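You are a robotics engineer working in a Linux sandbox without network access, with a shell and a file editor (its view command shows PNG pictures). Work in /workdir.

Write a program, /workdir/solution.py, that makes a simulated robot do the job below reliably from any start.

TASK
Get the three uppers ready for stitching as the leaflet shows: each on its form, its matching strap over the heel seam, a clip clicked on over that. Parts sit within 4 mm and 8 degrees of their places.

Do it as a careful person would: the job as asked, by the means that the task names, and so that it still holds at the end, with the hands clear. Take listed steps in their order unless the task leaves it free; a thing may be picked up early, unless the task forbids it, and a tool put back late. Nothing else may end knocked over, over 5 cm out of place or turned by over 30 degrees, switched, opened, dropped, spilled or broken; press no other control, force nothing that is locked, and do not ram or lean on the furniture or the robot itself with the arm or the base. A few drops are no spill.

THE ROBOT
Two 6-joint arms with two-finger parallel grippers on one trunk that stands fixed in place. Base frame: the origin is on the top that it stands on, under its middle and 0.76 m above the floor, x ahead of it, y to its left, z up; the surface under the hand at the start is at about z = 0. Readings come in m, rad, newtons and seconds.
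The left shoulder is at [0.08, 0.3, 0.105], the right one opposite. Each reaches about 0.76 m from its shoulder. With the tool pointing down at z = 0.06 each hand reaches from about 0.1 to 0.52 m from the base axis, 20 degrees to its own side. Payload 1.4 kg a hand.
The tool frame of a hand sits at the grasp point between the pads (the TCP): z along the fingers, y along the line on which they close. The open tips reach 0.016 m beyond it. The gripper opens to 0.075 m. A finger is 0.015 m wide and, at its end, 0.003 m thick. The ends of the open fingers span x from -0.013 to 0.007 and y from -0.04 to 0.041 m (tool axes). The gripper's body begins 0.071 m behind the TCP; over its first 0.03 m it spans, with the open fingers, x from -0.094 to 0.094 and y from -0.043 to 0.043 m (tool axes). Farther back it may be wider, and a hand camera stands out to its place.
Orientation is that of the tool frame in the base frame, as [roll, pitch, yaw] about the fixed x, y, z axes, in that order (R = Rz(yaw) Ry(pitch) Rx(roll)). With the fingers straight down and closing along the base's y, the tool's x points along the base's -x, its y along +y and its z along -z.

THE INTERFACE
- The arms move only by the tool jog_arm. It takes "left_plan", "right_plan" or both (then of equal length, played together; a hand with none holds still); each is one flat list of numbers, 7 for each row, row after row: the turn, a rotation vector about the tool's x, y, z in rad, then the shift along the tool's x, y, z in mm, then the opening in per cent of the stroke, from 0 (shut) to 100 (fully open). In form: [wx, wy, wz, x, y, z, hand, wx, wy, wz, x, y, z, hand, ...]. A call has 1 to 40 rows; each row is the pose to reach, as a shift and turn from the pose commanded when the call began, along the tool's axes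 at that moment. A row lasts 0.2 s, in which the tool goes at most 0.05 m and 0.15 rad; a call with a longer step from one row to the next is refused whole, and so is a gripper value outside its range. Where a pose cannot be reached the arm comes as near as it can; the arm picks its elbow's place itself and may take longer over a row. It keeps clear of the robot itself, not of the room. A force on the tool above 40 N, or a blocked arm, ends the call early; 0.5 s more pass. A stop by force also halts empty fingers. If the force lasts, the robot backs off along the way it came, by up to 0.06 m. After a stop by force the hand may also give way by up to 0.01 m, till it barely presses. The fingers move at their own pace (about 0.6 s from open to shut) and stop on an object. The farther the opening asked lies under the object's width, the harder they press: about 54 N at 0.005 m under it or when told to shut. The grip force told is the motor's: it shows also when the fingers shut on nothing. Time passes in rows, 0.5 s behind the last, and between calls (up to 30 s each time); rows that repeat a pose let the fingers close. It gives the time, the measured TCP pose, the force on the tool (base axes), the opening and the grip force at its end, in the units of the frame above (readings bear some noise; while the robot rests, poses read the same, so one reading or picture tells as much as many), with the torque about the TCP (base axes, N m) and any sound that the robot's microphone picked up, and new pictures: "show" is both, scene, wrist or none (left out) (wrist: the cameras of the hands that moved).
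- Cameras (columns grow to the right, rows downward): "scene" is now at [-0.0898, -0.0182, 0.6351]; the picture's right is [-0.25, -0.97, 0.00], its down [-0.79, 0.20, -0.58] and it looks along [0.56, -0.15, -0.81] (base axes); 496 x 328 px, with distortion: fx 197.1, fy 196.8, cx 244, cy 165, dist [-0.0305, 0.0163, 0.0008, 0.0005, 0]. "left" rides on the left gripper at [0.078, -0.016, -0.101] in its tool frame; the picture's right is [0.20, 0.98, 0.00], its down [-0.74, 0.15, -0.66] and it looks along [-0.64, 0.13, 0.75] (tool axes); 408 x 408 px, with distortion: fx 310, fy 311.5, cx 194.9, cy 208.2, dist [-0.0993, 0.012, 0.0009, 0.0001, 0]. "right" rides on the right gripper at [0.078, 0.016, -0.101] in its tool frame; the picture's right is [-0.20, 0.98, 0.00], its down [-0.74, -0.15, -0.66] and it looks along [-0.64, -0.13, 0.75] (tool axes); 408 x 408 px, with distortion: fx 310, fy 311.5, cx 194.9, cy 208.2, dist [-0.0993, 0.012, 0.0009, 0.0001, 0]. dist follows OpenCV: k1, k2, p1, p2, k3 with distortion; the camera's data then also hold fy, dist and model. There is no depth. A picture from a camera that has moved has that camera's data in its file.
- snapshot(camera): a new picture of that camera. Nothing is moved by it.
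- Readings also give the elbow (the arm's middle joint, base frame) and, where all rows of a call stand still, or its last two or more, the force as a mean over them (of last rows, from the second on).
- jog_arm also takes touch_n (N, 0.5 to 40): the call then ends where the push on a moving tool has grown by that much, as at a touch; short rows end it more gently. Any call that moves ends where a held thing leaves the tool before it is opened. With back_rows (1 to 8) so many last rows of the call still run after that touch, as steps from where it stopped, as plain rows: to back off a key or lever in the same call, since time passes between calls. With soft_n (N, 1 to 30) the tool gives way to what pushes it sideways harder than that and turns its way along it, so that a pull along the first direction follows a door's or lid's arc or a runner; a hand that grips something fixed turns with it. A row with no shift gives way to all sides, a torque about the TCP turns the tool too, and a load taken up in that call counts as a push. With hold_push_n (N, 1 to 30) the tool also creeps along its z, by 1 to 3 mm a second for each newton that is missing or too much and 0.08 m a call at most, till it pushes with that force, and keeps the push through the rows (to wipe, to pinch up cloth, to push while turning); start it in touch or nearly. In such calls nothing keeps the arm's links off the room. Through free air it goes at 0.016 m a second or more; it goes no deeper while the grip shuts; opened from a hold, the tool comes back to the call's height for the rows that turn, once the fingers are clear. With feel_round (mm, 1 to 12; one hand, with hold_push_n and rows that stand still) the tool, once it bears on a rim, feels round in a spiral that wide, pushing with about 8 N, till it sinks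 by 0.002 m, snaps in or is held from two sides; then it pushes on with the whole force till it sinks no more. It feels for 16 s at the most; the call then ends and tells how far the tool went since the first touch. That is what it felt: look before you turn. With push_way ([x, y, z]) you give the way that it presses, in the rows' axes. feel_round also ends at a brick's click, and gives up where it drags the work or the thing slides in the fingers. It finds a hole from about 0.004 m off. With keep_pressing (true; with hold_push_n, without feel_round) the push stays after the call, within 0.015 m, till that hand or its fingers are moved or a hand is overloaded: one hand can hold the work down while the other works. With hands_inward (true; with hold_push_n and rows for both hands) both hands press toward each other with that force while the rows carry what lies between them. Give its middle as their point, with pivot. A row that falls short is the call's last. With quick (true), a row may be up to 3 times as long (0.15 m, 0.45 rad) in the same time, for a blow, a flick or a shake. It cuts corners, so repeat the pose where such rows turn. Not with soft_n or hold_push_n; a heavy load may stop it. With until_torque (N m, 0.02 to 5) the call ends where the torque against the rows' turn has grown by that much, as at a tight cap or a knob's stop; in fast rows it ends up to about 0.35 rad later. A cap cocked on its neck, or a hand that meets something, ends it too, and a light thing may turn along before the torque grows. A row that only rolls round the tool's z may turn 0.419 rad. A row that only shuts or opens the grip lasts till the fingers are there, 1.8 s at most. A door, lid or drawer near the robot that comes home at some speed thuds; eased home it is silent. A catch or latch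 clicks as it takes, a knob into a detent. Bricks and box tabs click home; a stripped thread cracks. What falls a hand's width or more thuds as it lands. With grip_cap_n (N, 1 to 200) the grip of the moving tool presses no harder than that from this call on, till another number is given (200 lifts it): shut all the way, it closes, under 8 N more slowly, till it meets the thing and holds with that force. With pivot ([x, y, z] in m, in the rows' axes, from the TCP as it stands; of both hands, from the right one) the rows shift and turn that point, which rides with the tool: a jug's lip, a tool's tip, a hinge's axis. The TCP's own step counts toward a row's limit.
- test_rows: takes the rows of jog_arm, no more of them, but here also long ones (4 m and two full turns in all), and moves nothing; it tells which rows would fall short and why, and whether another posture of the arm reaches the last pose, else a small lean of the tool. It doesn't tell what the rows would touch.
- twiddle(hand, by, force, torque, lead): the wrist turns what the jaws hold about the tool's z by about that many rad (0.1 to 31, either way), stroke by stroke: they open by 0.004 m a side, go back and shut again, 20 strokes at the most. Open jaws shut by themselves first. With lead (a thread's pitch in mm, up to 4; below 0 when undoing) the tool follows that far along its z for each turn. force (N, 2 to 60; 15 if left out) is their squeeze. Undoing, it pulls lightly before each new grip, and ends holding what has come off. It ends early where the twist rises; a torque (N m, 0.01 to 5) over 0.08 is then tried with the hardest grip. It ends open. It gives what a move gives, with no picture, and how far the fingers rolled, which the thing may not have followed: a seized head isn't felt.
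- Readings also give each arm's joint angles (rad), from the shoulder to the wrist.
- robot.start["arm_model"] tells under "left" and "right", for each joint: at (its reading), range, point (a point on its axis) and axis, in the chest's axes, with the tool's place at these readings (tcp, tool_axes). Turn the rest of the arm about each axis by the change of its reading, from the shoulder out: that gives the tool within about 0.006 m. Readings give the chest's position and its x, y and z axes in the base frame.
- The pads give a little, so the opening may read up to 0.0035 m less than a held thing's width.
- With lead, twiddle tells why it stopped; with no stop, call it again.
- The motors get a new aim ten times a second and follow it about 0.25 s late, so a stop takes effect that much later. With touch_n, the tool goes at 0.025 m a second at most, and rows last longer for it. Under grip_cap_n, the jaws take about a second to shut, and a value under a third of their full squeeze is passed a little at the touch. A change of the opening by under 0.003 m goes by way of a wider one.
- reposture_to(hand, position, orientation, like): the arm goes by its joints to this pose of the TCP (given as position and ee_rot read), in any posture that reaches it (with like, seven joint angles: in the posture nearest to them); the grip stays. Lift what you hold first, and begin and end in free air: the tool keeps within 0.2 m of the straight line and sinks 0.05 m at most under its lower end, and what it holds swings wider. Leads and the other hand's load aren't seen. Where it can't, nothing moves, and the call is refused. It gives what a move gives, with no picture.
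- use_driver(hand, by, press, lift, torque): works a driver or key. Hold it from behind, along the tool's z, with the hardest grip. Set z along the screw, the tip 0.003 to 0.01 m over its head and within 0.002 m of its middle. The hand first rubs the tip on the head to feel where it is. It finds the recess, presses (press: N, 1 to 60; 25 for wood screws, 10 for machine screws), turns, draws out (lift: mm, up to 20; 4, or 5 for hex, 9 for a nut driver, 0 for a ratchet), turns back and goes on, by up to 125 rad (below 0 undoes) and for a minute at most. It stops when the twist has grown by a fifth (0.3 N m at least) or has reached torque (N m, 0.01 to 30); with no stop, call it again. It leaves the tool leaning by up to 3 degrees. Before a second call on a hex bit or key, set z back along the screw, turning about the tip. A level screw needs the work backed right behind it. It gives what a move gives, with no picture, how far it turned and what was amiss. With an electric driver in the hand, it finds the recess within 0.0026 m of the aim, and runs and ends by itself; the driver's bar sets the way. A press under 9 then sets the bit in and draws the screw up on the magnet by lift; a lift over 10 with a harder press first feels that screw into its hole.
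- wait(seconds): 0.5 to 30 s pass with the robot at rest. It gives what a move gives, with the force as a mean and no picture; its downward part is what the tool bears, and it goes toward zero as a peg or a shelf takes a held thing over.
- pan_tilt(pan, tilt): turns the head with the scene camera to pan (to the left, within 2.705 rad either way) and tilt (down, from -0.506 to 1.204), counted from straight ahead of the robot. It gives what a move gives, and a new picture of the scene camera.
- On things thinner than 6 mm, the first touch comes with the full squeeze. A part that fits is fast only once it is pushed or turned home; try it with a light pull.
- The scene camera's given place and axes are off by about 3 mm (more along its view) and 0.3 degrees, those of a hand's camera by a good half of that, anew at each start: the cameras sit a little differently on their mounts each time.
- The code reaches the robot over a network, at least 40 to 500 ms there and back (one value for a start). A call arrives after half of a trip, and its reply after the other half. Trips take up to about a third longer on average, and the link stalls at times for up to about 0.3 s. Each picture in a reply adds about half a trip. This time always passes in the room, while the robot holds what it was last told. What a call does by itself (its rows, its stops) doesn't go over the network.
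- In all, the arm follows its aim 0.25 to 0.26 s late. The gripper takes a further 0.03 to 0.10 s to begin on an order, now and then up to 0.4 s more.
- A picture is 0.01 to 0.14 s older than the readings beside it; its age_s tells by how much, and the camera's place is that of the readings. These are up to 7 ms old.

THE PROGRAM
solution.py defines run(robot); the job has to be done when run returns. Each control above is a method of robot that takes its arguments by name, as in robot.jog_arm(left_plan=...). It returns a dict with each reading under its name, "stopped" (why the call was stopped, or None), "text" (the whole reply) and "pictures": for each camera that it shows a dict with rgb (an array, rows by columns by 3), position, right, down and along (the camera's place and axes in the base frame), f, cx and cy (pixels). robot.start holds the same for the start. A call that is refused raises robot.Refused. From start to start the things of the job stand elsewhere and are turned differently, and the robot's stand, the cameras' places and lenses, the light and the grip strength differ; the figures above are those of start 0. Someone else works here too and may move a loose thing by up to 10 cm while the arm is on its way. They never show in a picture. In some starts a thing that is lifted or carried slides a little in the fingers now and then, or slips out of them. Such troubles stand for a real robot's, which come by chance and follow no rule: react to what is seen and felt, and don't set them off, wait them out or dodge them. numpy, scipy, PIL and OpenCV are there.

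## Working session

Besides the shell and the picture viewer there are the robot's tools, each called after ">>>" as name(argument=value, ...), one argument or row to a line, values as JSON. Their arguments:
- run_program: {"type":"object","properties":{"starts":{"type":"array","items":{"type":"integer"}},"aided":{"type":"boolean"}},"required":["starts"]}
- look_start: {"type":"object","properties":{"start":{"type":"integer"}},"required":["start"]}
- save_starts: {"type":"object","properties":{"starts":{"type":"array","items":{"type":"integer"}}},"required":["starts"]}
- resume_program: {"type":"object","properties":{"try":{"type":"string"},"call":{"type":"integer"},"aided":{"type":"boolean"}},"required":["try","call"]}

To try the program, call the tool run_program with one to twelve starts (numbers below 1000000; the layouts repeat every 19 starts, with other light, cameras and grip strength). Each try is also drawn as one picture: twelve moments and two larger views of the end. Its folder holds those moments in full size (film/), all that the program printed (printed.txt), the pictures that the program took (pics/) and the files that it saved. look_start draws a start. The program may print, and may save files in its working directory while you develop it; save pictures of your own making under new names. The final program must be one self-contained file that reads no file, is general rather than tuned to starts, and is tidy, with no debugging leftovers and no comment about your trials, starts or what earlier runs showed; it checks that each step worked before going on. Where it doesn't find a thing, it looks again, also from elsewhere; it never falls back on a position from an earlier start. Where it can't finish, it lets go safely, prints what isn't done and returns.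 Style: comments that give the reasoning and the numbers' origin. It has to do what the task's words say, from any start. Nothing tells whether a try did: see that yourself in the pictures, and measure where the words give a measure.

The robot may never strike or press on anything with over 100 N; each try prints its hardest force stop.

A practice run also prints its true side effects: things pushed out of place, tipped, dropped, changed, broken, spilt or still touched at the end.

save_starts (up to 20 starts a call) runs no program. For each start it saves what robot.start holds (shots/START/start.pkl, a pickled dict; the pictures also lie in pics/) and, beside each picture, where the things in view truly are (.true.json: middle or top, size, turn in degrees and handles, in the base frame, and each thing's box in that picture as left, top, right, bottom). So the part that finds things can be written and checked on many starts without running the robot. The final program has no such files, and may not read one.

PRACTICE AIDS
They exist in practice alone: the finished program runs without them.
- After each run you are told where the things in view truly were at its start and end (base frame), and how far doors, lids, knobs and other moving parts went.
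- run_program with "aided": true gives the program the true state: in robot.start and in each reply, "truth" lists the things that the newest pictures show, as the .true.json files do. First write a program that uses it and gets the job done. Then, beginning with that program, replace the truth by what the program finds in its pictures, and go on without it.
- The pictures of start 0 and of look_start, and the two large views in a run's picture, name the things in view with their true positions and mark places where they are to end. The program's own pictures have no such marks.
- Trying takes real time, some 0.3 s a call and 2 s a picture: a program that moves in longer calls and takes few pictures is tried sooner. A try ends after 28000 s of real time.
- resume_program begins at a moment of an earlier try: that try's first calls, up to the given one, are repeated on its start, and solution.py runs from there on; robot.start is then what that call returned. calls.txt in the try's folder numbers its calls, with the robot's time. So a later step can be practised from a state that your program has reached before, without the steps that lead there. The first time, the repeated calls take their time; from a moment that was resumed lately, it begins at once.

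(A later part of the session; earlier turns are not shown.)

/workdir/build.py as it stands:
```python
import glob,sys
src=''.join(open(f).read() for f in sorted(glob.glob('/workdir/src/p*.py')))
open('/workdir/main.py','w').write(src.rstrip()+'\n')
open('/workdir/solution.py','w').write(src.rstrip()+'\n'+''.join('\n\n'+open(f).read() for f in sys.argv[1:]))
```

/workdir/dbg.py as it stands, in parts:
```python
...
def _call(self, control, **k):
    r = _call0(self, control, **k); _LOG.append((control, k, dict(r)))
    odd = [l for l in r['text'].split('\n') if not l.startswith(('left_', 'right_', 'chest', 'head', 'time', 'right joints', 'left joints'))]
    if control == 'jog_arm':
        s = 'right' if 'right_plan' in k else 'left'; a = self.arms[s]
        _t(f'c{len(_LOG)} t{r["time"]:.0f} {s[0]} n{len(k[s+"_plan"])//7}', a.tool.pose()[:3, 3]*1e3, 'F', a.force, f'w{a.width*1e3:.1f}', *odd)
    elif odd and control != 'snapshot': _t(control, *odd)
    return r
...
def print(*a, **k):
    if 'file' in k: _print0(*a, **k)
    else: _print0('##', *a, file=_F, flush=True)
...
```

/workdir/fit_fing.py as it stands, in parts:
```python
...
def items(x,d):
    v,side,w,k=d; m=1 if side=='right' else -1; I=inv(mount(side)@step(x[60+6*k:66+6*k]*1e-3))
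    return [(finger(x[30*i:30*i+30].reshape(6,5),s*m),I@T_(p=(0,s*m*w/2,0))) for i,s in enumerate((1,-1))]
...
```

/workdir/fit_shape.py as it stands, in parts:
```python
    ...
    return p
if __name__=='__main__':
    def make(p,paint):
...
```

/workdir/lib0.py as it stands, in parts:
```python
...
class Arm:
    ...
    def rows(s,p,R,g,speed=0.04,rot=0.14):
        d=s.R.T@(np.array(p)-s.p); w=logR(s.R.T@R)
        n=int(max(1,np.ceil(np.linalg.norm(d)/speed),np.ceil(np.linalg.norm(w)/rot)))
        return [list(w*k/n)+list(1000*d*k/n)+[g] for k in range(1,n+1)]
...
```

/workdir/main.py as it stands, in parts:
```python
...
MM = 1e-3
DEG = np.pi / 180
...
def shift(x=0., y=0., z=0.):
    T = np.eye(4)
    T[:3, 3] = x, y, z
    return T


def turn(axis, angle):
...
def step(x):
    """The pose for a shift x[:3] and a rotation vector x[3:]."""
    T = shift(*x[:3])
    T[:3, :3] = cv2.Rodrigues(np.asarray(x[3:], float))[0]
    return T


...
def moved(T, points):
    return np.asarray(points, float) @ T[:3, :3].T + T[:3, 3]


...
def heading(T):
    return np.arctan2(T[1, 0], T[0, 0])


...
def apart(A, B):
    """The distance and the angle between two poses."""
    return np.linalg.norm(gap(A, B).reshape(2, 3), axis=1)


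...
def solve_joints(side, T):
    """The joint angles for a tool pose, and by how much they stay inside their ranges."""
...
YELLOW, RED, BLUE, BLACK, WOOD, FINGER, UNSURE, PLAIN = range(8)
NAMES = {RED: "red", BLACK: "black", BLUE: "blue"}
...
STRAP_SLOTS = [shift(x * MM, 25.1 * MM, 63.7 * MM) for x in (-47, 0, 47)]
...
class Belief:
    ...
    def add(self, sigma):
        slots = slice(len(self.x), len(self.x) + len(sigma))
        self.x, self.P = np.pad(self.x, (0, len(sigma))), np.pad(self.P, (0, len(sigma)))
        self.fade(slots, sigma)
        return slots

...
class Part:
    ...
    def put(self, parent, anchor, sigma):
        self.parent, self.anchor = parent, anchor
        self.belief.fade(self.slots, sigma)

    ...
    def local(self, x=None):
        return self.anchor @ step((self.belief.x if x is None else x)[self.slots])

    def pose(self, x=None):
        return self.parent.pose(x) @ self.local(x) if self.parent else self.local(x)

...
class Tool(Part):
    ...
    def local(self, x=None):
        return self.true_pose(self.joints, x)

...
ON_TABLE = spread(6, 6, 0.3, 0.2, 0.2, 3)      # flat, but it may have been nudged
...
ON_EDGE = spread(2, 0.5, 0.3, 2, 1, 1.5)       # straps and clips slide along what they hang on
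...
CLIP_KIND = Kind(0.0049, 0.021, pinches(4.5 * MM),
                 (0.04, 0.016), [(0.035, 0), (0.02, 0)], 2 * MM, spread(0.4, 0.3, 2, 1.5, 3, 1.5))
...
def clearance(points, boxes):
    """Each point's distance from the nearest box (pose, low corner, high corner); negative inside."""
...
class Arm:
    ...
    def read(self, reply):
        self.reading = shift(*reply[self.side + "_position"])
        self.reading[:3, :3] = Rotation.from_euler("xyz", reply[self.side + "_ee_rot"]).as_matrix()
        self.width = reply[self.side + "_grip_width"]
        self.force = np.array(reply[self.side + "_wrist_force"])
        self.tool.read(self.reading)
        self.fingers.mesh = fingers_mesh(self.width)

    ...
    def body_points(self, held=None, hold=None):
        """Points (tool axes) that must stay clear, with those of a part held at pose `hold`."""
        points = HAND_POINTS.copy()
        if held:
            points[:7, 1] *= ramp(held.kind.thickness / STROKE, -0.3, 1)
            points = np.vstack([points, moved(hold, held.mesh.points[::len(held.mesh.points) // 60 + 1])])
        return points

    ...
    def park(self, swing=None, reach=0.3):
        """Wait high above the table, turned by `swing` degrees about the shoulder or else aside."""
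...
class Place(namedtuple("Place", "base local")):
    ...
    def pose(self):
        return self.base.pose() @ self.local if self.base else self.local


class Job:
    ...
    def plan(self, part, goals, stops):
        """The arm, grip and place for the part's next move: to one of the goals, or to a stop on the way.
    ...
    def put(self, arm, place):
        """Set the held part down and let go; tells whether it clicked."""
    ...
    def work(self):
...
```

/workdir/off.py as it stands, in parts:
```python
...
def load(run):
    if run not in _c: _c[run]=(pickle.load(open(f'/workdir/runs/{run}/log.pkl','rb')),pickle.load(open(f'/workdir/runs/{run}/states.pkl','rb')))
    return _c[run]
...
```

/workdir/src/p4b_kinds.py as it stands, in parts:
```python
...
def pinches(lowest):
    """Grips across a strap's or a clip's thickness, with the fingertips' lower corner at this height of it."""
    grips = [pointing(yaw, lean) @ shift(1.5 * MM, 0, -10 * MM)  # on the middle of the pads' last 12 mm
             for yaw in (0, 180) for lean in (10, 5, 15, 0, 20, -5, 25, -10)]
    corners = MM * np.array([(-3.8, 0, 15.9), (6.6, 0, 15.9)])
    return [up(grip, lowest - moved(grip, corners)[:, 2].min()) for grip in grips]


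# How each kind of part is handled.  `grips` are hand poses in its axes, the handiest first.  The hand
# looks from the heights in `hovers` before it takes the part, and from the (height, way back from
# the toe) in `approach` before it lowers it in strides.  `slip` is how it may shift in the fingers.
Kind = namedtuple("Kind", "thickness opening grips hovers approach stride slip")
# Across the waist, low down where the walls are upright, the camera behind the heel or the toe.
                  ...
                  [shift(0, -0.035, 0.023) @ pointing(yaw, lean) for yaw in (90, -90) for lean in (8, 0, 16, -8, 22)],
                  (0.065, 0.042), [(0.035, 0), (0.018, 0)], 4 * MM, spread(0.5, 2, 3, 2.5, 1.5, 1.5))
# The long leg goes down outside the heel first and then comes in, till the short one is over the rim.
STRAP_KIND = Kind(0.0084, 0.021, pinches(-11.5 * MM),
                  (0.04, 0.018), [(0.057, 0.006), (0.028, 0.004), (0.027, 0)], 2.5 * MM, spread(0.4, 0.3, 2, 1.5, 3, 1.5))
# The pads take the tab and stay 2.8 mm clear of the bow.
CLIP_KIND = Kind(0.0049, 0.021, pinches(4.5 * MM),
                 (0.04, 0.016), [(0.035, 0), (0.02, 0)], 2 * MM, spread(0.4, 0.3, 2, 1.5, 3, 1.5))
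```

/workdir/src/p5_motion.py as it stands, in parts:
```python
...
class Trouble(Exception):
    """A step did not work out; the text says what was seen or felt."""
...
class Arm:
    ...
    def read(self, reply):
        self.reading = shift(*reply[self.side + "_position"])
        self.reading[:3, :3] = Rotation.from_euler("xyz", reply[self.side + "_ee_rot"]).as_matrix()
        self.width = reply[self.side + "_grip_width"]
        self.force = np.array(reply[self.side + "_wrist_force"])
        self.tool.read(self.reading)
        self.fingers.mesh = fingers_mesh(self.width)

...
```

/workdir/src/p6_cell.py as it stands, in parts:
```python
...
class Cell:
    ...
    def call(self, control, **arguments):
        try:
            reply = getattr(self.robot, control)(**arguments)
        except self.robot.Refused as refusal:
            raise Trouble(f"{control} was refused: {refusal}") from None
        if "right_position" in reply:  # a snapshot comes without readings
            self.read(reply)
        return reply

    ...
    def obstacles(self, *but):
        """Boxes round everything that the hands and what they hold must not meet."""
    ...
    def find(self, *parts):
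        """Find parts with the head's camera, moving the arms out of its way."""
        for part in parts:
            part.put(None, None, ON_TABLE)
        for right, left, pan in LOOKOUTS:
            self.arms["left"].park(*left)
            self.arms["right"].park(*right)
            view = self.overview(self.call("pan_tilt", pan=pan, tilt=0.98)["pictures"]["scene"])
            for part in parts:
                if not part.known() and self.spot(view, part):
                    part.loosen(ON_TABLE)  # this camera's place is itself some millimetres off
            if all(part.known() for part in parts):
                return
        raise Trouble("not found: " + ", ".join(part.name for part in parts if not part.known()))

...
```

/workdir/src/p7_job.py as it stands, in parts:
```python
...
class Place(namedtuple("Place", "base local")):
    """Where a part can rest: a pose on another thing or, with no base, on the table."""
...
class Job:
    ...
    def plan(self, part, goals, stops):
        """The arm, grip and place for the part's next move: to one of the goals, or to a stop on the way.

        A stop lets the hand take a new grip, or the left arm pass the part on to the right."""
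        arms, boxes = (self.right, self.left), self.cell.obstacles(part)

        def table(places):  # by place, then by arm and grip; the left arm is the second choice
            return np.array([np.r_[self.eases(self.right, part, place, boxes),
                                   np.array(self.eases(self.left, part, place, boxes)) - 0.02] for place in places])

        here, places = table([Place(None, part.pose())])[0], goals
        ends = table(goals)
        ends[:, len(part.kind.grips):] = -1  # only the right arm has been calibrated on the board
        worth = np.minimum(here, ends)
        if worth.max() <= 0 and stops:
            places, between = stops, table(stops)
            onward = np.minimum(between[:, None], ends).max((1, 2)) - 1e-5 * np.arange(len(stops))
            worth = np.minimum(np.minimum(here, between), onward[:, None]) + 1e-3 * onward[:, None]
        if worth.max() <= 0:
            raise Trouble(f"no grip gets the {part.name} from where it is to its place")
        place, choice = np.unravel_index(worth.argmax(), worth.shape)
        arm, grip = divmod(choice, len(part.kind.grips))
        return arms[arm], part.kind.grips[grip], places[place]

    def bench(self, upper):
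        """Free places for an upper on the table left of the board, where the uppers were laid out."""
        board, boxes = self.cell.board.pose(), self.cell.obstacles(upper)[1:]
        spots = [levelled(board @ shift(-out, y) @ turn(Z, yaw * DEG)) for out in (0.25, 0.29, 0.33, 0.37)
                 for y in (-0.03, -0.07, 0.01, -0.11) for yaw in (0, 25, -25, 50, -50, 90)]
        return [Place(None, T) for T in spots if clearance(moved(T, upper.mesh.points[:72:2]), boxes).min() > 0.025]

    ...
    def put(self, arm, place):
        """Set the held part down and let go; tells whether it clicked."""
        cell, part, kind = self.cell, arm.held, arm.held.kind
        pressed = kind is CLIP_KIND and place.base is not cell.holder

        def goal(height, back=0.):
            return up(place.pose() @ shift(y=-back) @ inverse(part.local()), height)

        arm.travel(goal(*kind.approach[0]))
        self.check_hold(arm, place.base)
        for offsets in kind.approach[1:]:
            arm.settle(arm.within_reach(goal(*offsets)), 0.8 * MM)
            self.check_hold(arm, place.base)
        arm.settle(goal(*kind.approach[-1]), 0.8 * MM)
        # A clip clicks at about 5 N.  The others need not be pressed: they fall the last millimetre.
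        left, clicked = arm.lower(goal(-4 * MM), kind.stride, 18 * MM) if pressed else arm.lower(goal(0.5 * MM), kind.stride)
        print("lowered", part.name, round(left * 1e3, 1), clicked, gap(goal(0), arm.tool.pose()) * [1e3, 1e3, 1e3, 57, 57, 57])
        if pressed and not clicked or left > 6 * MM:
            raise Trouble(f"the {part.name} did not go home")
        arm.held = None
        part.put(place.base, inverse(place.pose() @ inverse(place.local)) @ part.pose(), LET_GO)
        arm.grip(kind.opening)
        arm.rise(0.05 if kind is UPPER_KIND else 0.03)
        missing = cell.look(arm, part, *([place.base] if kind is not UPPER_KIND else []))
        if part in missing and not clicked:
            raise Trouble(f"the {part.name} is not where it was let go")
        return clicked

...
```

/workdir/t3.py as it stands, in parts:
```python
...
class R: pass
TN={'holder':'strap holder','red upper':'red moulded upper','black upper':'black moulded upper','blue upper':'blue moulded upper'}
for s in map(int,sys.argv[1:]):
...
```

```bash
cd /workdir && sed -i 's/ON_SLOT/ON_EDGE/' src/p6_cell.py && cat >> build.py <<'E'
import dis,builtins,types,importlib
sys.path.insert(0,'/workdir'); M=importlib.import_module('main'); used=set()
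def walk(c):
    for i in dis.get_instructions(c):
        if i.opname in('LOAD_GLOBAL','LOAD_NAME','LOAD_ATTR'): used.add(i.argval)
        if i.opname=='LOAD_GLOBAL' and not hasattr(M,i.argval) and not hasattr(builtins,i.argval): print('UNDEFINED',i.argval,c.co_name)
    for k in c.co_consts:
        if isinstance(k,types.CodeType): walk(k)
walk(compile(src,'main','exec'))
un=[n for n in vars(M) if not n.startswith('__') and n not in used and n!='run']+[n for c in vars(M).values() if isinstance(c,type) and c.__module__=='main' for n in vars(c) if not n.startswith('_') and n not in used]
if un: print('unused',un)
E
cat > dry.py <<'E'
"""Dry run with an ideal arm and no vision: checks logic, reach and routes."""
import sys,pickle,json,glob,time,numpy as np
import main as M
from main import *
np.set_printoptions(precision=0,suppress=True,linewidth=200)
def truth(n):
    d={}
    for f in glob.glob(f'/workdir/shots/{n}/pics/*.true.json'):
        for t in json.load(open(f)): d[t['name']]=t
    return d
class R:
    class Refused(Exception): pass
    def __init__(s,n):
        s.start=pickle.load(open(f'/workdir/shots/{n}/start.pkl','rb')); s.r={k:v for k,v in s.start.items() if k!='pictures'}; s.rows=0; s.calls=0; s.worst=[]; s.carry=[]
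    def pan_tilt(s,**k): return dict(s.r,pictures={'scene':None})
    def snapshot(s,camera): return {'pictures':{camera:None}}
    def jog_arm(s,**k):
        side='right' if 'right_plan' in k else 'left'; rows=np.reshape(k[side+'_plan'],(-1,7)); arm=s.cell.arms[side]; T0=P=arm.reading; s.calls+=1
        assert len(rows)<=40
        for r in rows:
            T=T0@step(np.r_[r[3:6]*MM,r[:3]]); d=apart(P,T); P=T; s.rows+=1
            if d[0]>0.05 or d[1]>0.15: raise s.Refused(f'step {d*1e3}')
            if solve_joints(side,T)[1]<-0.001: print('   unreachable row',T[:3,3]*1e3,solve_joints(side,T)[1].round(3))
            if len(rows)>8:
                pts=moved(T,arm.body_points(arm.held,arm.held.local() if arm.held else None))
                s.worst.append((clearance(pts,s.cell.obstacles(arm.held)).min(),s.calls))
                if arm.held: s.carry.append(T[2,3])
        s.r[side+'_position']=T[:3,3]; s.r[side+'_ee_rot']=Rotation.from_matrix(T[:3,:3]).as_euler('xyz')
        o=rows[-1,6]/100*0.075
        s.r[side+'_grip_width']=o if o>0 else s.part.kind.thickness
        s.r['heard']='snap' if arm.held and arm.held.kind is CLIP_KIND and arm.held.pose()[2,3]<0.069 and arm.held.pose()[2,3]>0.06 and len(rows)==1 else None
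        return dict(s.r,stopped=None)
def dry(n,verbose=False):
    t=truth(n); r=R(n); job=Job(r); cell=r.cell=job.cell
    def P(k): return shift(*t[k]['centre'][:2])@turn(Z,t[k]['yaw']*DEG)
    if 'leaflet' not in t or 'strap holder' not in t or any(f'{v} moulded upper' not in t for v in NAMES.values()): print(n,'missing',[k for k in ['leaflet','strap holder']+[f'{v} moulded upper' for v in NAMES.values()] if k not in t]); return
    def find(*parts):
        for p in parts:
            T=shift(*(np.array(t['leaflet']['centre'][:2])+[-.255,-.012]))@turn(Z,-90*DEG) if p is cell.board else P('strap holder') if p is cell.holder else P(NAMES[p.paint]+' moulded upper')
            p.put(None,T,ON_TABLE)
        for a in cell.arms.values(): a.park()
    cell.find=find; cell.snap=lambda arm:setattr(cell,'view',None); cell.look=lambda arm,*w,**k:(setattr(cell,'view',None),[])[1]; cell.search=lambda *a:True
    job.relocate=lambda *a,**k:None
    def seek(arm,part,slots): part.put(cell.holder,STRAP_SLOTS[[BLACK,BLUE,RED].index(part.paint)],ON_EDGE)
    job.seek_along=seek
    out=[]; plan=job.plan
    def pl(part,goals,stops):
        a,g,p=plan(part,goals,stops); r.part=part
        if not any(p is q for q in goals): out.append(f'{part.name} by {a.side[0]} via {p.base.name if p.base else p.pose()[:2,3]*1e3} {heading(p.pose())/DEG:.0f}')
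        return a,g,p
    job.plan=pl
    M.print=lambda *a,**k: out.append(a[0]) if a[0].startswith(('Trying','Not')) else None
    t0=time.time()
    try: job.work()
    except Trouble as e: out.append('FAIL '+str(e))
    w=sorted(r.worst)[0]
    print(n,f'{time.time()-t0:.0f}s calls {r.calls} rows {r.rows} clear {w[0]*1e3:.0f}@{w[1]} carryz {np.mean(r.carry)*1e3:.0f}/{np.max(r.carry)*1e3:.0f}',' | '.join(list(dict.fromkeys(out))[:6]),flush=True)
if __name__=='__main__':
    for n in sys.argv[1:] or range(19): dry(int(n))
E
python3 build.py dbg.py; export OMP_NUM_THREADS=1 OPENBLAS_NUM_THREADS=1; (python3 dry.py 0 1 2 3 4 5 6 7 8 9 > v/d1.txt 2>&1 &  python3 dry.py 10 11 12 13 14 15 16 17 18 > v/d2.txt 2>&1; wait); cat v/d1.txt v/d2.txt | cut -c1-330 | head -50
```

```text
Traceback (most recent call last):
  File "/workdir/dry.py", line 59, in <module>
    for n in sys.argv[1:] or range(19): dry(int(n))
                                        ~~~^^^^^^^^
  File "/workdir/dry.py", line 34, in dry
    t=truth(n); r=R(n); job=Job(r); cell=r.cell=job.cell
  File "/workdir/dry.py", line 9, in truth
    for t in json.load(open(f)): d[t['name']]=t
                                   ~^^^^^^^^
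TypeError: string indices must be integers, not 'str'
Traceback (most recent call last):
  File "/workdir/dry.py", line 59, in <module>
    for n in sys.argv[1:] or range(19): dry(int(n))
                                        ~~~^^^^^^^^
  File "/workdir/dry.py", line 34, in dry
    t=truth(n); r=R(n); job=Job(r); cell=r.cell=job.cell
  File "/workdir/dry.py", line 9, in truth
    for t in json.load(open(f)): d[t['name']]=t
                                   ~^^^^^^^^
TypeError: string indices must be integers, not 'str'
```

```bash
cd /workdir && sed -i "s/for t in json.load(open(f)): d/for t in json.load(open(f))['things']: d/" dry.py; cat > dryall.sh <<'E'
export OMP_NUM_THREADS=1 OPENBLAS_NUM_THREADS=1; (python3 dry.py 0 1 2 3 4 5 6 7 8 9 > v/d1.txt 2>&1 &  python3 dry.py 10 11 12 13 14 15 16 17 18 > v/d2.txt 2>&1; wait); cat v/d1.txt v/d2.txt | cut -c1-330 | head -50
E
bash dryall.sh
```

```text
0 27s calls 394 rows 1340 clear -30@91 carryz 146/222 blue upper by l via [313.  22.] -90 | red strap by r via black upper -90 | Trying again: the clip did not go home. | FAIL no tries left
1 missing ['strap holder']
2 18s calls 345 rows 1123 clear -30@97 carryz 173/254 Trying again: the clip did not go home. | FAIL no tries left
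3 24s calls 375 rows 1293 clear -30@72 carryz 152/218 red strap by r via black upper -90 | Trying again: the clip did not go home. | FAIL no tries left
4 21s calls 343 rows 1107 clear -30@96 carryz 146/208 Trying again: the clip did not go home. | FAIL no tries left
5 21s calls 375 rows 1250 clear -30@149 carryz 156/212 red strap by r via black upper -90 | Trying again: the clip did not go home. | FAIL no tries left
6 missing ['strap holder']
7 21s calls 350 rows 1166 clear -30@99 carryz 137/179 Trying again: the clip did not go home. | FAIL no tries left
8 23s calls 369 rows 1208 clear -30@71 carryz 144/223 red strap by r via black upper -90 | Trying again: the clip did not go home. | FAIL no tries left
9 21s calls 371 rows 1216 clear -30@71 carryz 146/203 red strap by r via black upper -90 | Trying again: the clip did not go home. | FAIL no tries left
10 27s calls 367 rows 1238 clear -30@116 carryz 146/201 blue upper by l via [307. -18.] -90 | Trying again: the clip did not go home. | FAIL no tries left
11 missing ['strap holder']
12 43s calls 63 rows 399 clear 14@46 carryz 130/203 blue upper by l via [310.  59.] -90 | Trying again: no grip gets the red upper from where it is to its place. | FAIL no tries left
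13 24s calls 375 rows 1249 clear -30@124 carryz 146/200 red strap by r via black upper -90 | Trying again: the clip did not go home. | FAIL no tries left
14 missing ['red moulded upper']
15 26s calls 393 rows 1309 clear -30@167 carryz 137/200 blue upper by l via [307.   4.] -90 | red strap by r via black upper -90 | Trying again: the clip did not go home. | FAIL no tries left
16 27s calls 369 rows 1323 clear -30@143 carryz 158/223 blue upper by l via [321.  35.] -90 | Trying again: the clip did not go home. | FAIL no tries left
17 30s calls 394 rows 1422 clear -30@142 carryz 149/200 blue upper by l via [264.  12.] -90 | red strap by r via black upper -90 | Trying again: the clip did not go home. | FAIL no tries left
18 missing ['strap holder']
```

```bash
cd /workdir && python3 - <<'E'
s=open('dry.py').read()
s=s.replace("arm.held.pose()[2,3]<0.069","arm.held.pose()[2,3]<0.073")
s=s.replace('''s.worst.append((clearance(pts,s.cell.obstacles(arm.held)).min(),s.calls))''','''B=s.cell.obstacles(arm.held); c=np.array([clearance(pts,[b]) for b in B]); s.worst.append((c.min(),f'c{s.calls} box{np.unravel_index(c.argmin(),c.shape)[0]} pt{np.unravel_index(c.argmin(),c.shape)[1]} {T[:3,3]*1e3}'))''')
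s=s.replace("    def P(k):","""    if 'strap holder' not in t: t['strap holder']={1:dict(centre=[.255,-.675],yaw=-55),6:dict(centre=[.24,-.62],yaw=-90),11:dict(centre=[.2,-.63],yaw=-80),18:dict(centre=[.2,-.63],yaw=-110)}[n]
    if 'red moulded upper' not in t: t['red moulded upper']=dict(centre=[.42,-.6],yaw=-170)
    def P(k):""")
open('dry.py','w').write(s)
E
python3 dry.py 3 12; python3 - <<'E'
from dry import *
for n in range(19):
    t=truth(n); print(n,*[(t[k]['centre'][:2],t[k]['yaw']) if k in t else None for k in ('red moulded upper','strap holder')],t['leaflet']['centre'][:2])
E
grep -o "red moulded upper middle.\{50\}\|strap holder middle.\{50\}" runs/00[57]_start*/printed.txt | head -3
```

```text
3 17s calls 295 rows 1035 clear -30@c72 box8 pt41 [ 198. -570.   83.] carryz 150/218 red strap by r via black upper -90 | Trying again: the clip did not go home. | FAIL no tries left
12 45s calls 63 rows 399 clear 14@c46 box11 pt1 [275.  59.  88.] carryz 130/203 blue upper by l via [310.  59.] -90 | Trying again: no grip gets the red upper from where it is to its place. | FAIL no tries left
0 ([0.389, -0.581], -158.0) ([0.228, -0.579], -94.0) [0.598, -0.216]
1 ([0.467, -0.684], 173.0) None [0.593, -0.297]
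2 ([0.405, -0.665], -177.0) ([0.262, -0.675], -61.0) [0.594, -0.36]
3 ([0.319, -0.593], -167.0) ([0.175, -0.524], -93.0) [0.549, -0.221]
4 ([0.402, -0.553], -159.0) ([0.164, -0.55], -52.0) [0.604, -0.246]
5 ([0.403, -0.593], -163.0) ([0.158, -0.515], -118.0) [0.595, -0.201]
6 ([0.477, -0.633], -174.0) None [0.606, -0.266]
7 ([0.406, -0.543], -180.0) ([0.174, -0.554], -87.0) [0.598, -0.267]
8 ([0.422, -0.599], 172.0) ([0.216, -0.595], -58.0) [0.598, -0.236]
9 ([0.484, -0.551], -179.0) ([0.23, -0.521], -68.0) [0.598, -0.194]
10 ([0.337, -0.593], 159.0) ([0.158, -0.503], -111.0) [0.592, -0.256]
11 ([0.248, -0.675], -154.0) None [0.546, -0.319]
12 ([0.532, -0.549], -171.0) ([0.145, -0.528], -95.0) [0.595, -0.179]
13 ([0.445, -0.597], 166.0) ([0.135, -0.53], -98.0) [0.595, -0.235]
14 None ([0.194, -0.609], -127.0) [0.551, -0.243]
15 ([0.348, -0.568], 160.0) ([0.132, -0.508], -80.0) [0.592, -0.234]
16 ([0.437, -0.55], 171.0) ([0.258, -0.583], -117.0) [0.606, -0.203]
17 ([0.427, -0.583], -165.0) ([0.155, -0.507], -103.0) [0.549, -0.226]
18 ([0.431, -0.67], -161.0) None [0.592, -0.312]
```

```bash
cd /workdir && python3 - <<'E'
s=open('src/p7_job.py').read()
old=s[s.index("        here, places = table([Place(None, part.pose())])[0], goals"):s.index("    def bench(")]
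s=s.replace(old,'''        ends, between = table(goals), None
        ends[:, len(part.kind.grips):] = -1  # only the right arm has been calibrated on the board
        for slant in part.kind.slants:
            here = table([Place(None, part.pose() @ slant)])[0]
            worth, places = np.minimum(here, ends), goals
            if worth.max() <= 0 and here.max() > 0 and stops:
                between = table(stops) if between is None else between
                onward = np.minimum(between[:, None], ends).max((1, 2)) - 1e-5 * np.arange(len(stops))
                worth, places = np.minimum(np.minimum(here, between), onward[:, None]) + 1e-3 * onward[:, None], stops
            if worth.max() > 0:
                place, choice = np.unravel_index(worth.argmax(), worth.shape)
                arm, grip = divmod(choice, len(part.kind.grips))
                return arms[arm], slant @ part.kind.grips[grip], places[place]
        raise Trouble(f"no grip gets the {part.name} from where it is to its place")

''')
s=s.replace("if pressed and not clicked or left > 6 * MM:","if not clicked and (pressed or left > 6 * MM):")
open('src/p7_job.py','w').write(s)
s=open('src/p4b_kinds.py').read()
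s=s.replace('''# How each kind of part is handled.  `grips` are hand poses in its axes, the handiest first.  The hand
''','''def slanted(angle):
    """A roll (degrees) of the grip on an upper, raised so that the lower finger still clears the table."""
    return shift(z=0.023 + 0.038 * abs(np.sin(angle * DEG))) @ turn(Y, angle * DEG) @ shift(z=-0.023)


# How each kind of part is handled.  `grips` are hand poses in its axes, the handiest first; `slants`
# change them where the arm cannot else reach the part, which then rights itself in the pads.  The hand
''').replace('"thickness opening grips hovers','"thickness opening grips slants hovers')
s=s.replace('''                  (0.065, 0.042), [(0.035''','''                  [slanted(angle) for angle in (0, 8, -8, 15, -15, 22, -22)],
                  (0.065, 0.042), [(0.035''').replace("pinches(-11.5 * MM),","pinches(-11.5 * MM), [np.eye(4)],").replace("pinches(4.5 * MM),","pinches(4.5 * MM), [np.eye(4)],")
open('src/p4b_kinds.py','w').write(s)
s=open('dry.py').read()
s=s.replace("if len(rows)>8:","if len(rows)>10:")
s=s.replace("        return a,g,p\n","        if abs(g[2,1])>0.01: out.append(f'slant {part.name} {np.arcsin(g[2,1])/DEG:.0f}')\n        return a,g,p\n")
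open('dry.py','w').write(s)
E
python3 build.py dbg.py; bash dryall.sh
```

```text
0 23s calls 259 rows 1145 clear 14@c46 box11 pt1 [278.  22.  88.] carryz 154/222 blue upper by l via [313.  22.] -90 | red strap by r via black upper -90
1 21s calls 236 rows 1007 clear 14@c28 box11 pt1 [226. 100.  88.] carryz 176/242 slant red upper 15 | red strap by r via black upper -90
2 19s calls 210 rows 928 clear 14@c73 box9 pt43 [ 215. -253.  129.] carryz 183/254 
3 24s calls 240 rows 1077 clear 8@c90 box5 pt3 [ 175. -231.  130.] carryz 161/218 red strap by r via black upper -90
4 20s calls 208 rows 911 clear 13@c72 box9 pt43 [ 225. -143.  128.] carryz 150/208 
5 20s calls 240 rows 1055 clear 13@c27 box11 pt0 [312. 162.  88.] carryz 165/212 red strap by r via black upper -90
6 20s calls 240 rows 1052 clear 12@c27 box11 pt0 [196. 172.  88.] carryz 159/221 red strap by r via black upper -90
7 18s calls 215 rows 971 clear -3@c55 box10 pt41 [ 409. -510.   92.] carryz 139/179 
8 20s calls 234 rows 1013 clear 14@c27 box11 pt0 [245. 131.  88.] carryz 151/223 red strap by r via black upper -90
9 18s calls 235 rows 1020 clear 9@c53 box6 pt98 [ 486. -517.   92.] carryz 154/203 red strap by r via black upper -90
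10 23s calls 232 rows 1043 clear 14@c46 box11 pt1 [272. -18.  88.] carryz 149/201 blue upper by l via [307. -18.] -90
11 25s calls 232 rows 1077 clear -5@c72 box8 pt41 [ 235. -648.   86.] carryz 164/239 blue upper by r via [261. -41.] -115
12 27s calls 260 rows 1165 clear 4@c72 box6 pt41 [ 529. -516.  101.] carryz 161/237 blue upper by l via [310.  59.] -90 | slant red upper 15 | red strap by r via black upper -90
13 22s calls 240 rows 1054 clear 14@c27 box11 pt0 [262. 154.  88.] carryz 154/200 red strap by r via black upper -90
14 22s calls 214 rows 1046 clear 10@c118 box5 pt3 [ 177. -252.  104.] carryz 162/231 
15 27s calls 258 rows 1115 clear 14@c46 box11 pt1 [272.   4.  88.] carryz 148/200 blue upper by l via [307.   4.] -90 | red strap by r via black upper -90
16 21s calls 234 rows 1128 clear 14@c46 box11 pt1 [286.  35.  88.] carryz 169/223 blue upper by l via [321.  35.] -90
17 24s calls 259 rows 1206 clear 8@c63 box5 pt5 [ 175. -353.  120.] carryz 156/200 blue upper by l via [264.  12.] -90 | red strap by r via black upper -90
18 19s calls 211 rows 936 clear 14@c27 box11 pt1 [174.  95.  88.] carryz 167/225 
```

>>> run_program(
  starts=[0,7,12,1],
)

```text
start 0: the program ran to its end; ended at 423 s after 264 calls; force stops 1, the hardest at 40 N; side effects: hs strap red is still touched; picture: runs/014_start0/film.png
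truly, at the start (base frame, m): red moulded upper middle [0.389, -0.581, 0.027], turned -158.0 degrees; red folded strap middle [0.25, -0.627, 0.043], turned -94.0 degrees; black moulded upper middle [0.319, 0.006, 0.028], turned -88.0 degrees; black folded strap middle [0.257, -0.534, 0.043], turned -94.0 degrees; blue moulded upper middle [0.364, 0.168, 0.029], turned -85.0 degrees; blue folded strap middle [0.253, -0.581, 0.043], turned -94.0 degrees; binding clip middle [0.207, -0.53, 0.04], turned -94.0 degrees; binding clip middle [0.204, -0.577, 0.04], turned -94.0 degrees; binding clip middle [0.2, -0.624, 0.04], turned -94.0 degrees; gel heel pad middle [0.375, 0.47, 0.018], turned -90.0 degrees; leaflet middle [0.598, -0.216, 0.135], turned -88.0 degrees; white bow middle [0.45, 0.475, 0.005], turned -82.0 degrees; parts rest middle [0.3, 0.512, 0.008], turned -90.0 degrees; right insole middle [0.295, 0.55, 0.017], turned -90.0 degrees; strap holder middle [0.228, -0.579, 0.032], turned -94.0 degrees; right cup sole middle [0.3, 0.647, 0.007], turned -88.0 degrees
truly, at the end (base frame, m): red moulded upper middle [0.342, -0.114, 0.039], turned -90.0 degrees; red folded strap middle [0.214, -0.111, 0.09], turned -91.0 degrees; black moulded upper middle [0.333, -0.115, 0.086], turned -90.0 degrees; blue moulded upper middle [0.349, -0.345, 0.041], turned -90.0 degrees; forefoot cushion middle [0.313, 0.47, 0.017], turned -90.0 degrees; steel shank middle [0.24, 0.47, 0.017], turned -90.0 degrees; parts rest middle [0.3, 0.512, 0.008], turned -90.0 degrees; white bow middle [0.45, 0.475, 0.005], turned -82.0 degrees; leaflet middle [0.598, -0.216, 0.135], turned -88.0 degrees
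ValueError: matmul: Input operand 0 does not have enough dimensions (has 0, gufunc core with signature (n?,k),(k,m?)->(n?,m?) requires 1)
Trying again: the red strap is not on the holder. | Trying again: the red strap is not on the holder. | Trying again: the red upper has moved. | Trying again: the red upper has moved. | Trying again: the right arm was stopped: stopped in row 2 (right hand): the force on the tool passed its limit at 40 N (the readings are from after the stop); the commanded pose is now the measured one. | Trying again: the red upper is not where it was seen.

start 7: the program ran to its end; ended at 326 s after 176 calls; force stops 0; side effects: none; picture: runs/014_start7/film.png
truly, at the start (base frame, m): red moulded upper middle [0.406, -0.543, 0.027], turned -180.0 degrees; red folded strap middle [0.202, -0.599, 0.043], turned -87.0 degrees; black moulded upper middle [0.197, -0.019, 0.028], turned 88.0 degrees; black folded strap middle [0.196, -0.506, 0.043], turned -87.0 degrees; blue moulded upper middle [0.201, 0.194, 0.029], turned 1.0 degrees; blue folded strap middle [0.199, -0.552, 0.043], turned -87.0 degrees; binding clip middle [0.147, -0.509, 0.04], turned -87.0 degrees; binding clip middle [0.149, -0.555, 0.04], turned -87.0 degrees; binding clip middle [0.152, -0.602, 0.04], turned -87.0 degrees; leaflet middle [0.598, -0.267, 0.135], turned -87.0 degrees; gel heel pad middle [0.375, 0.47, 0.018], turned -90.0 degrees; white bow middle [0.45, 0.475, 0.005], turned -82.0 degrees; parts rest middle [0.3, 0.512, 0.008], turned -90.0 degrees; right insole middle [0.295, 0.55, 0.017], turned -90.0 degrees; strap holder middle [0.174, -0.554, 0.032], turned -87.0 degrees; right cup sole middle [0.3, 0.647, 0.007], turned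 -88.0 degrees
truly, at the end (base frame, m): red moulded upper middle [0.34, -0.116, 0.039], turned -90.0 degrees; black moulded upper middle [0.343, -0.23, 0.04], turned -90.0 degrees; black folded strap middle [0.196, -0.506, 0.043], turned -87.0 degrees; blue moulded upper middle [0.346, -0.344, 0.041], turned -90.0 degrees; blue folded strap middle [0.199, -0.553, 0.043], turned -87.0 degrees; binding clip middle [0.146, -0.508, 0.04], turned -87.0 degrees; binding clip middle [0.149, -0.555, 0.04], turned -87.0 degrees; binding clip middle [0.152, -0.602, 0.04], turned -87.0 degrees; strap holder middle [0.174, -0.554, 0.032], turned -87.0 degrees; forefoot cushion middle [0.313, 0.47, 0.017], turned -90.0 degrees; steel shank middle [0.24, 0.47, 0.017], turned -90.0 degrees; gel heel pad middle [0.375, 0.47, 0.018], turned -90.0 degrees; parts rest middle [0.3, 0.512, 0.008], turned -90.0 degrees; white bow middle [0.45, 0.475, 0.005], turned -82.0 degrees; leaflet middle [0.598, -0.267, 0.135], turned -87.0 degrees
AttributeError: 'NoneType' object has no attribute 'local'
Trying again: the black upper has left the fingers. | Trying again: the black upper is not where it was expected. | Trying again: the red strap is not on the holder. | Trying again: the red strap is not on the holder. | Trying again: the red strap has left the fingers.

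start 12: the program ran to its end; ended at 356 s after 170 calls; force stops 0; side effects: hs upper red is still touched; picture: runs/014_start12/film.png
truly, at the start (base frame, m): red moulded upper middle [0.532, -0.549, 0.027], turned -171.0 degrees; red folded strap middle [0.166, -0.577, 0.043], turned -95.0 degrees; black moulded upper middle [0.334, 0.008, 0.028], turned -87.0 degrees; black folded strap middle [0.174, -0.483, 0.043], turned -95.0 degrees; blue moulded upper middle [0.332, 0.213, 0.029], turned -138.0 degrees; blue folded strap middle [0.17, -0.53, 0.043], turned -95.0 degrees; binding clip middle [0.125, -0.479, 0.04], turned -95.0 degrees; binding clip middle [0.12, -0.526, 0.04], turned -95.0 degrees; binding clip middle [0.116, -0.572, 0.04], turned -95.0 degrees; gel heel pad middle [0.375, 0.47, 0.018], turned -90.0 degrees; white bow middle [0.45, 0.475, 0.005], turned -82.0 degrees; leaflet middle [0.595, -0.179, 0.135], turned -87.0 degrees; parts rest middle [0.3, 0.512, 0.008], turned -90.0 degrees; right insole middle [0.295, 0.55, 0.017], turned -90.0 degrees; strap holder middle [0.145, -0.528, 0.032], turned -95.0 degrees; right cup sole middle [0.3, 0.647, 0.007], turned -88.0 degrees
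truly, at the end (base frame, m): red moulded upper middle [0.343, -0.113, 0.111], turned -88.0 degrees; red folded strap middle [0.166, -0.577, 0.043], turned -95.0 degrees; black moulded upper middle [0.343, -0.23, 0.04], turned -90.0 degrees; black folded strap middle [0.174, -0.483, 0.043], turned -95.0 degrees; blue moulded upper middle [0.347, -0.344, 0.041], turned -90.0 degrees; blue folded strap middle [0.17, -0.53, 0.043], turned -95.0 degrees; binding clip middle [0.125, -0.479, 0.04], turned -95.0 degrees; binding clip middle [0.12, -0.526, 0.04], turned -95.0 degrees; binding clip middle [0.116, -0.572, 0.04], turned -95.0 degrees; forefoot cushion middle [0.313, 0.47, 0.017], turned -90.0 degrees; steel shank middle [0.24, 0.47, 0.017], turned -90.0 degrees; gel heel pad middle [0.375, 0.47, 0.018], turned -90.0 degrees; parts rest middle [0.3, 0.512, 0.008], turned -90.0 degrees; right insole middle [0.295, 0.55, 0.017], turned -90.0 degrees; white bow middle [0.45, 0.475, 0.005], turned -82.0 degrees; right cup sole middle [0.3, 0.647, 0.007], turned -88.0 degrees
<run_path>.Trouble: no tries left
Trying again: the blue upper is not where it was seen. | Trying again: the red upper is not seen in the fingers. | Trying again: the red upper is not seen in the fingers. | Trying again: the red upper is not seen in the fingers. | Trying again: the red upper is not seen in the fingers. | Trying again: the red upper is not seen in the fingers.

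start 1: the program ran to its end; ended at 677 s after 372 calls; force stops 0; side effects: none; picture: runs/014_start1/film.png
truly, at the start (base frame, m): red moulded upper middle [0.467, -0.684, 0.027], turned 173.0 degrees; black moulded upper middle [0.351, -0.07, 0.028], turned -89.0 degrees; black folded strap middle [0.249, -0.622, 0.043], turned -55.0 degrees; blue moulded upper middle [0.195, 0.117, 0.029], turned 61.0 degrees; blue folded strap middle [0.276, -0.66, 0.043], turned -55.0 degrees; binding clip middle [0.208, -0.651, 0.04], turned -55.0 degrees; binding clip middle [0.235, -0.689, 0.04], turned -55.0 degrees; binding clip middle [0.262, -0.728, 0.04], turned -55.0 degrees; gel heel pad middle [0.375, 0.37, 0.018], turned -90.0 degrees; white bow middle [0.45, 0.375, 0.005], turned -82.0 degrees; forefoot cushion middle [0.313, 0.37, 0.017], turned -90.0 degrees; parts rest middle [0.3, 0.412, 0.008], turned -90.0 degrees; leaflet middle [0.593, -0.297, 0.135], turned -89.0 degrees; steel shank middle [0.24, 0.37, 0.017], turned -90.0 degrees; right insole middle [0.295, 0.45, 0.017], turned -90.0 degrees; low heel middle [0.458, 0.547, 0.007], turned -86.0 degrees
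truly, at the end (base frame, m): red moulded upper middle [0.341, -0.216, 0.039], turned -90.0 degrees; red folded strap middle [0.226, -0.215, 0.046], turned -90.0 degrees; black moulded upper middle [0.344, -0.329, 0.04], turned -90.0 degrees; black folded strap middle [0.227, -0.328, 0.047], turned -91.0 degrees; blue moulded upper middle [0.348, -0.445, 0.041], turned -90.0 degrees; blue folded strap middle [0.227, -0.444, 0.049], turned -91.0 degrees; binding clip middle [0.226, -0.216, 0.068], turned 90.0 degrees; binding clip middle [0.227, -0.329, 0.07], turned -91.0 degrees; binding clip middle [0.227, -0.445, 0.072], turned -92.0 degrees; right insole middle [0.295, 0.45, 0.017], turned -90.0 degrees; parts rest middle [0.3, 0.412, 0.008], turned -90.0 degrees; forefoot cushion middle [0.313, 0.37, 0.017], turned -90.0 degrees; gel heel pad middle [0.375, 0.37, 0.018], turned -90.0 degrees; strap holder middle [0.255, -0.675, 0.032], turned -55.0 degrees; white bow middle [0.45, 0.375, 0.005], turned -82.0 degrees; low heel middle [0.458, 0.547, 0.007], turned -86.0 degrees
Trying again: the red upper is not seen in the fingers. | Trying again: the red upper is not seen in the fingers. | Trying again: the red upper is not seen in the fingers. | Trying again: the red upper is not seen in the fingers.
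```

```bash
cd /workdir && ls && wc -l src/*.py
```

```text
ba.py
build.py
dbg.py
dev.py
dry.py
dryall.sh
errmodel.py
ev.sh
ex1.py
ex2.py
ex3.py
ex4.py
fing_fit.pkl
fing_fit2.pkl
fit_fing.py
fit_fing2.py
fit_holder.py
fit_shape.py
fit_up.py
holder_fit.pkl
kin.py
lib0.py
lib1.py
main.py
mont.py
off.py
pics
replay.py
runs
shapes0.py
shapes1.py
shots
show.py
solution.py
src
start0
t1.py
t2.py
t3.py
t4.py
t5.py
t6.py
up_fit.pkl
v
vis.py
  134 src/p1_geom.py
  154 src/p2_shapes.py
  182 src/p3_vision.py
  178 src/p4_belief.py
   47 src/p4b_kinds.py
  193 src/p5_motion.py
  169 src/p6_cell.py
  334 src/p7_job.py
 1391 total
```

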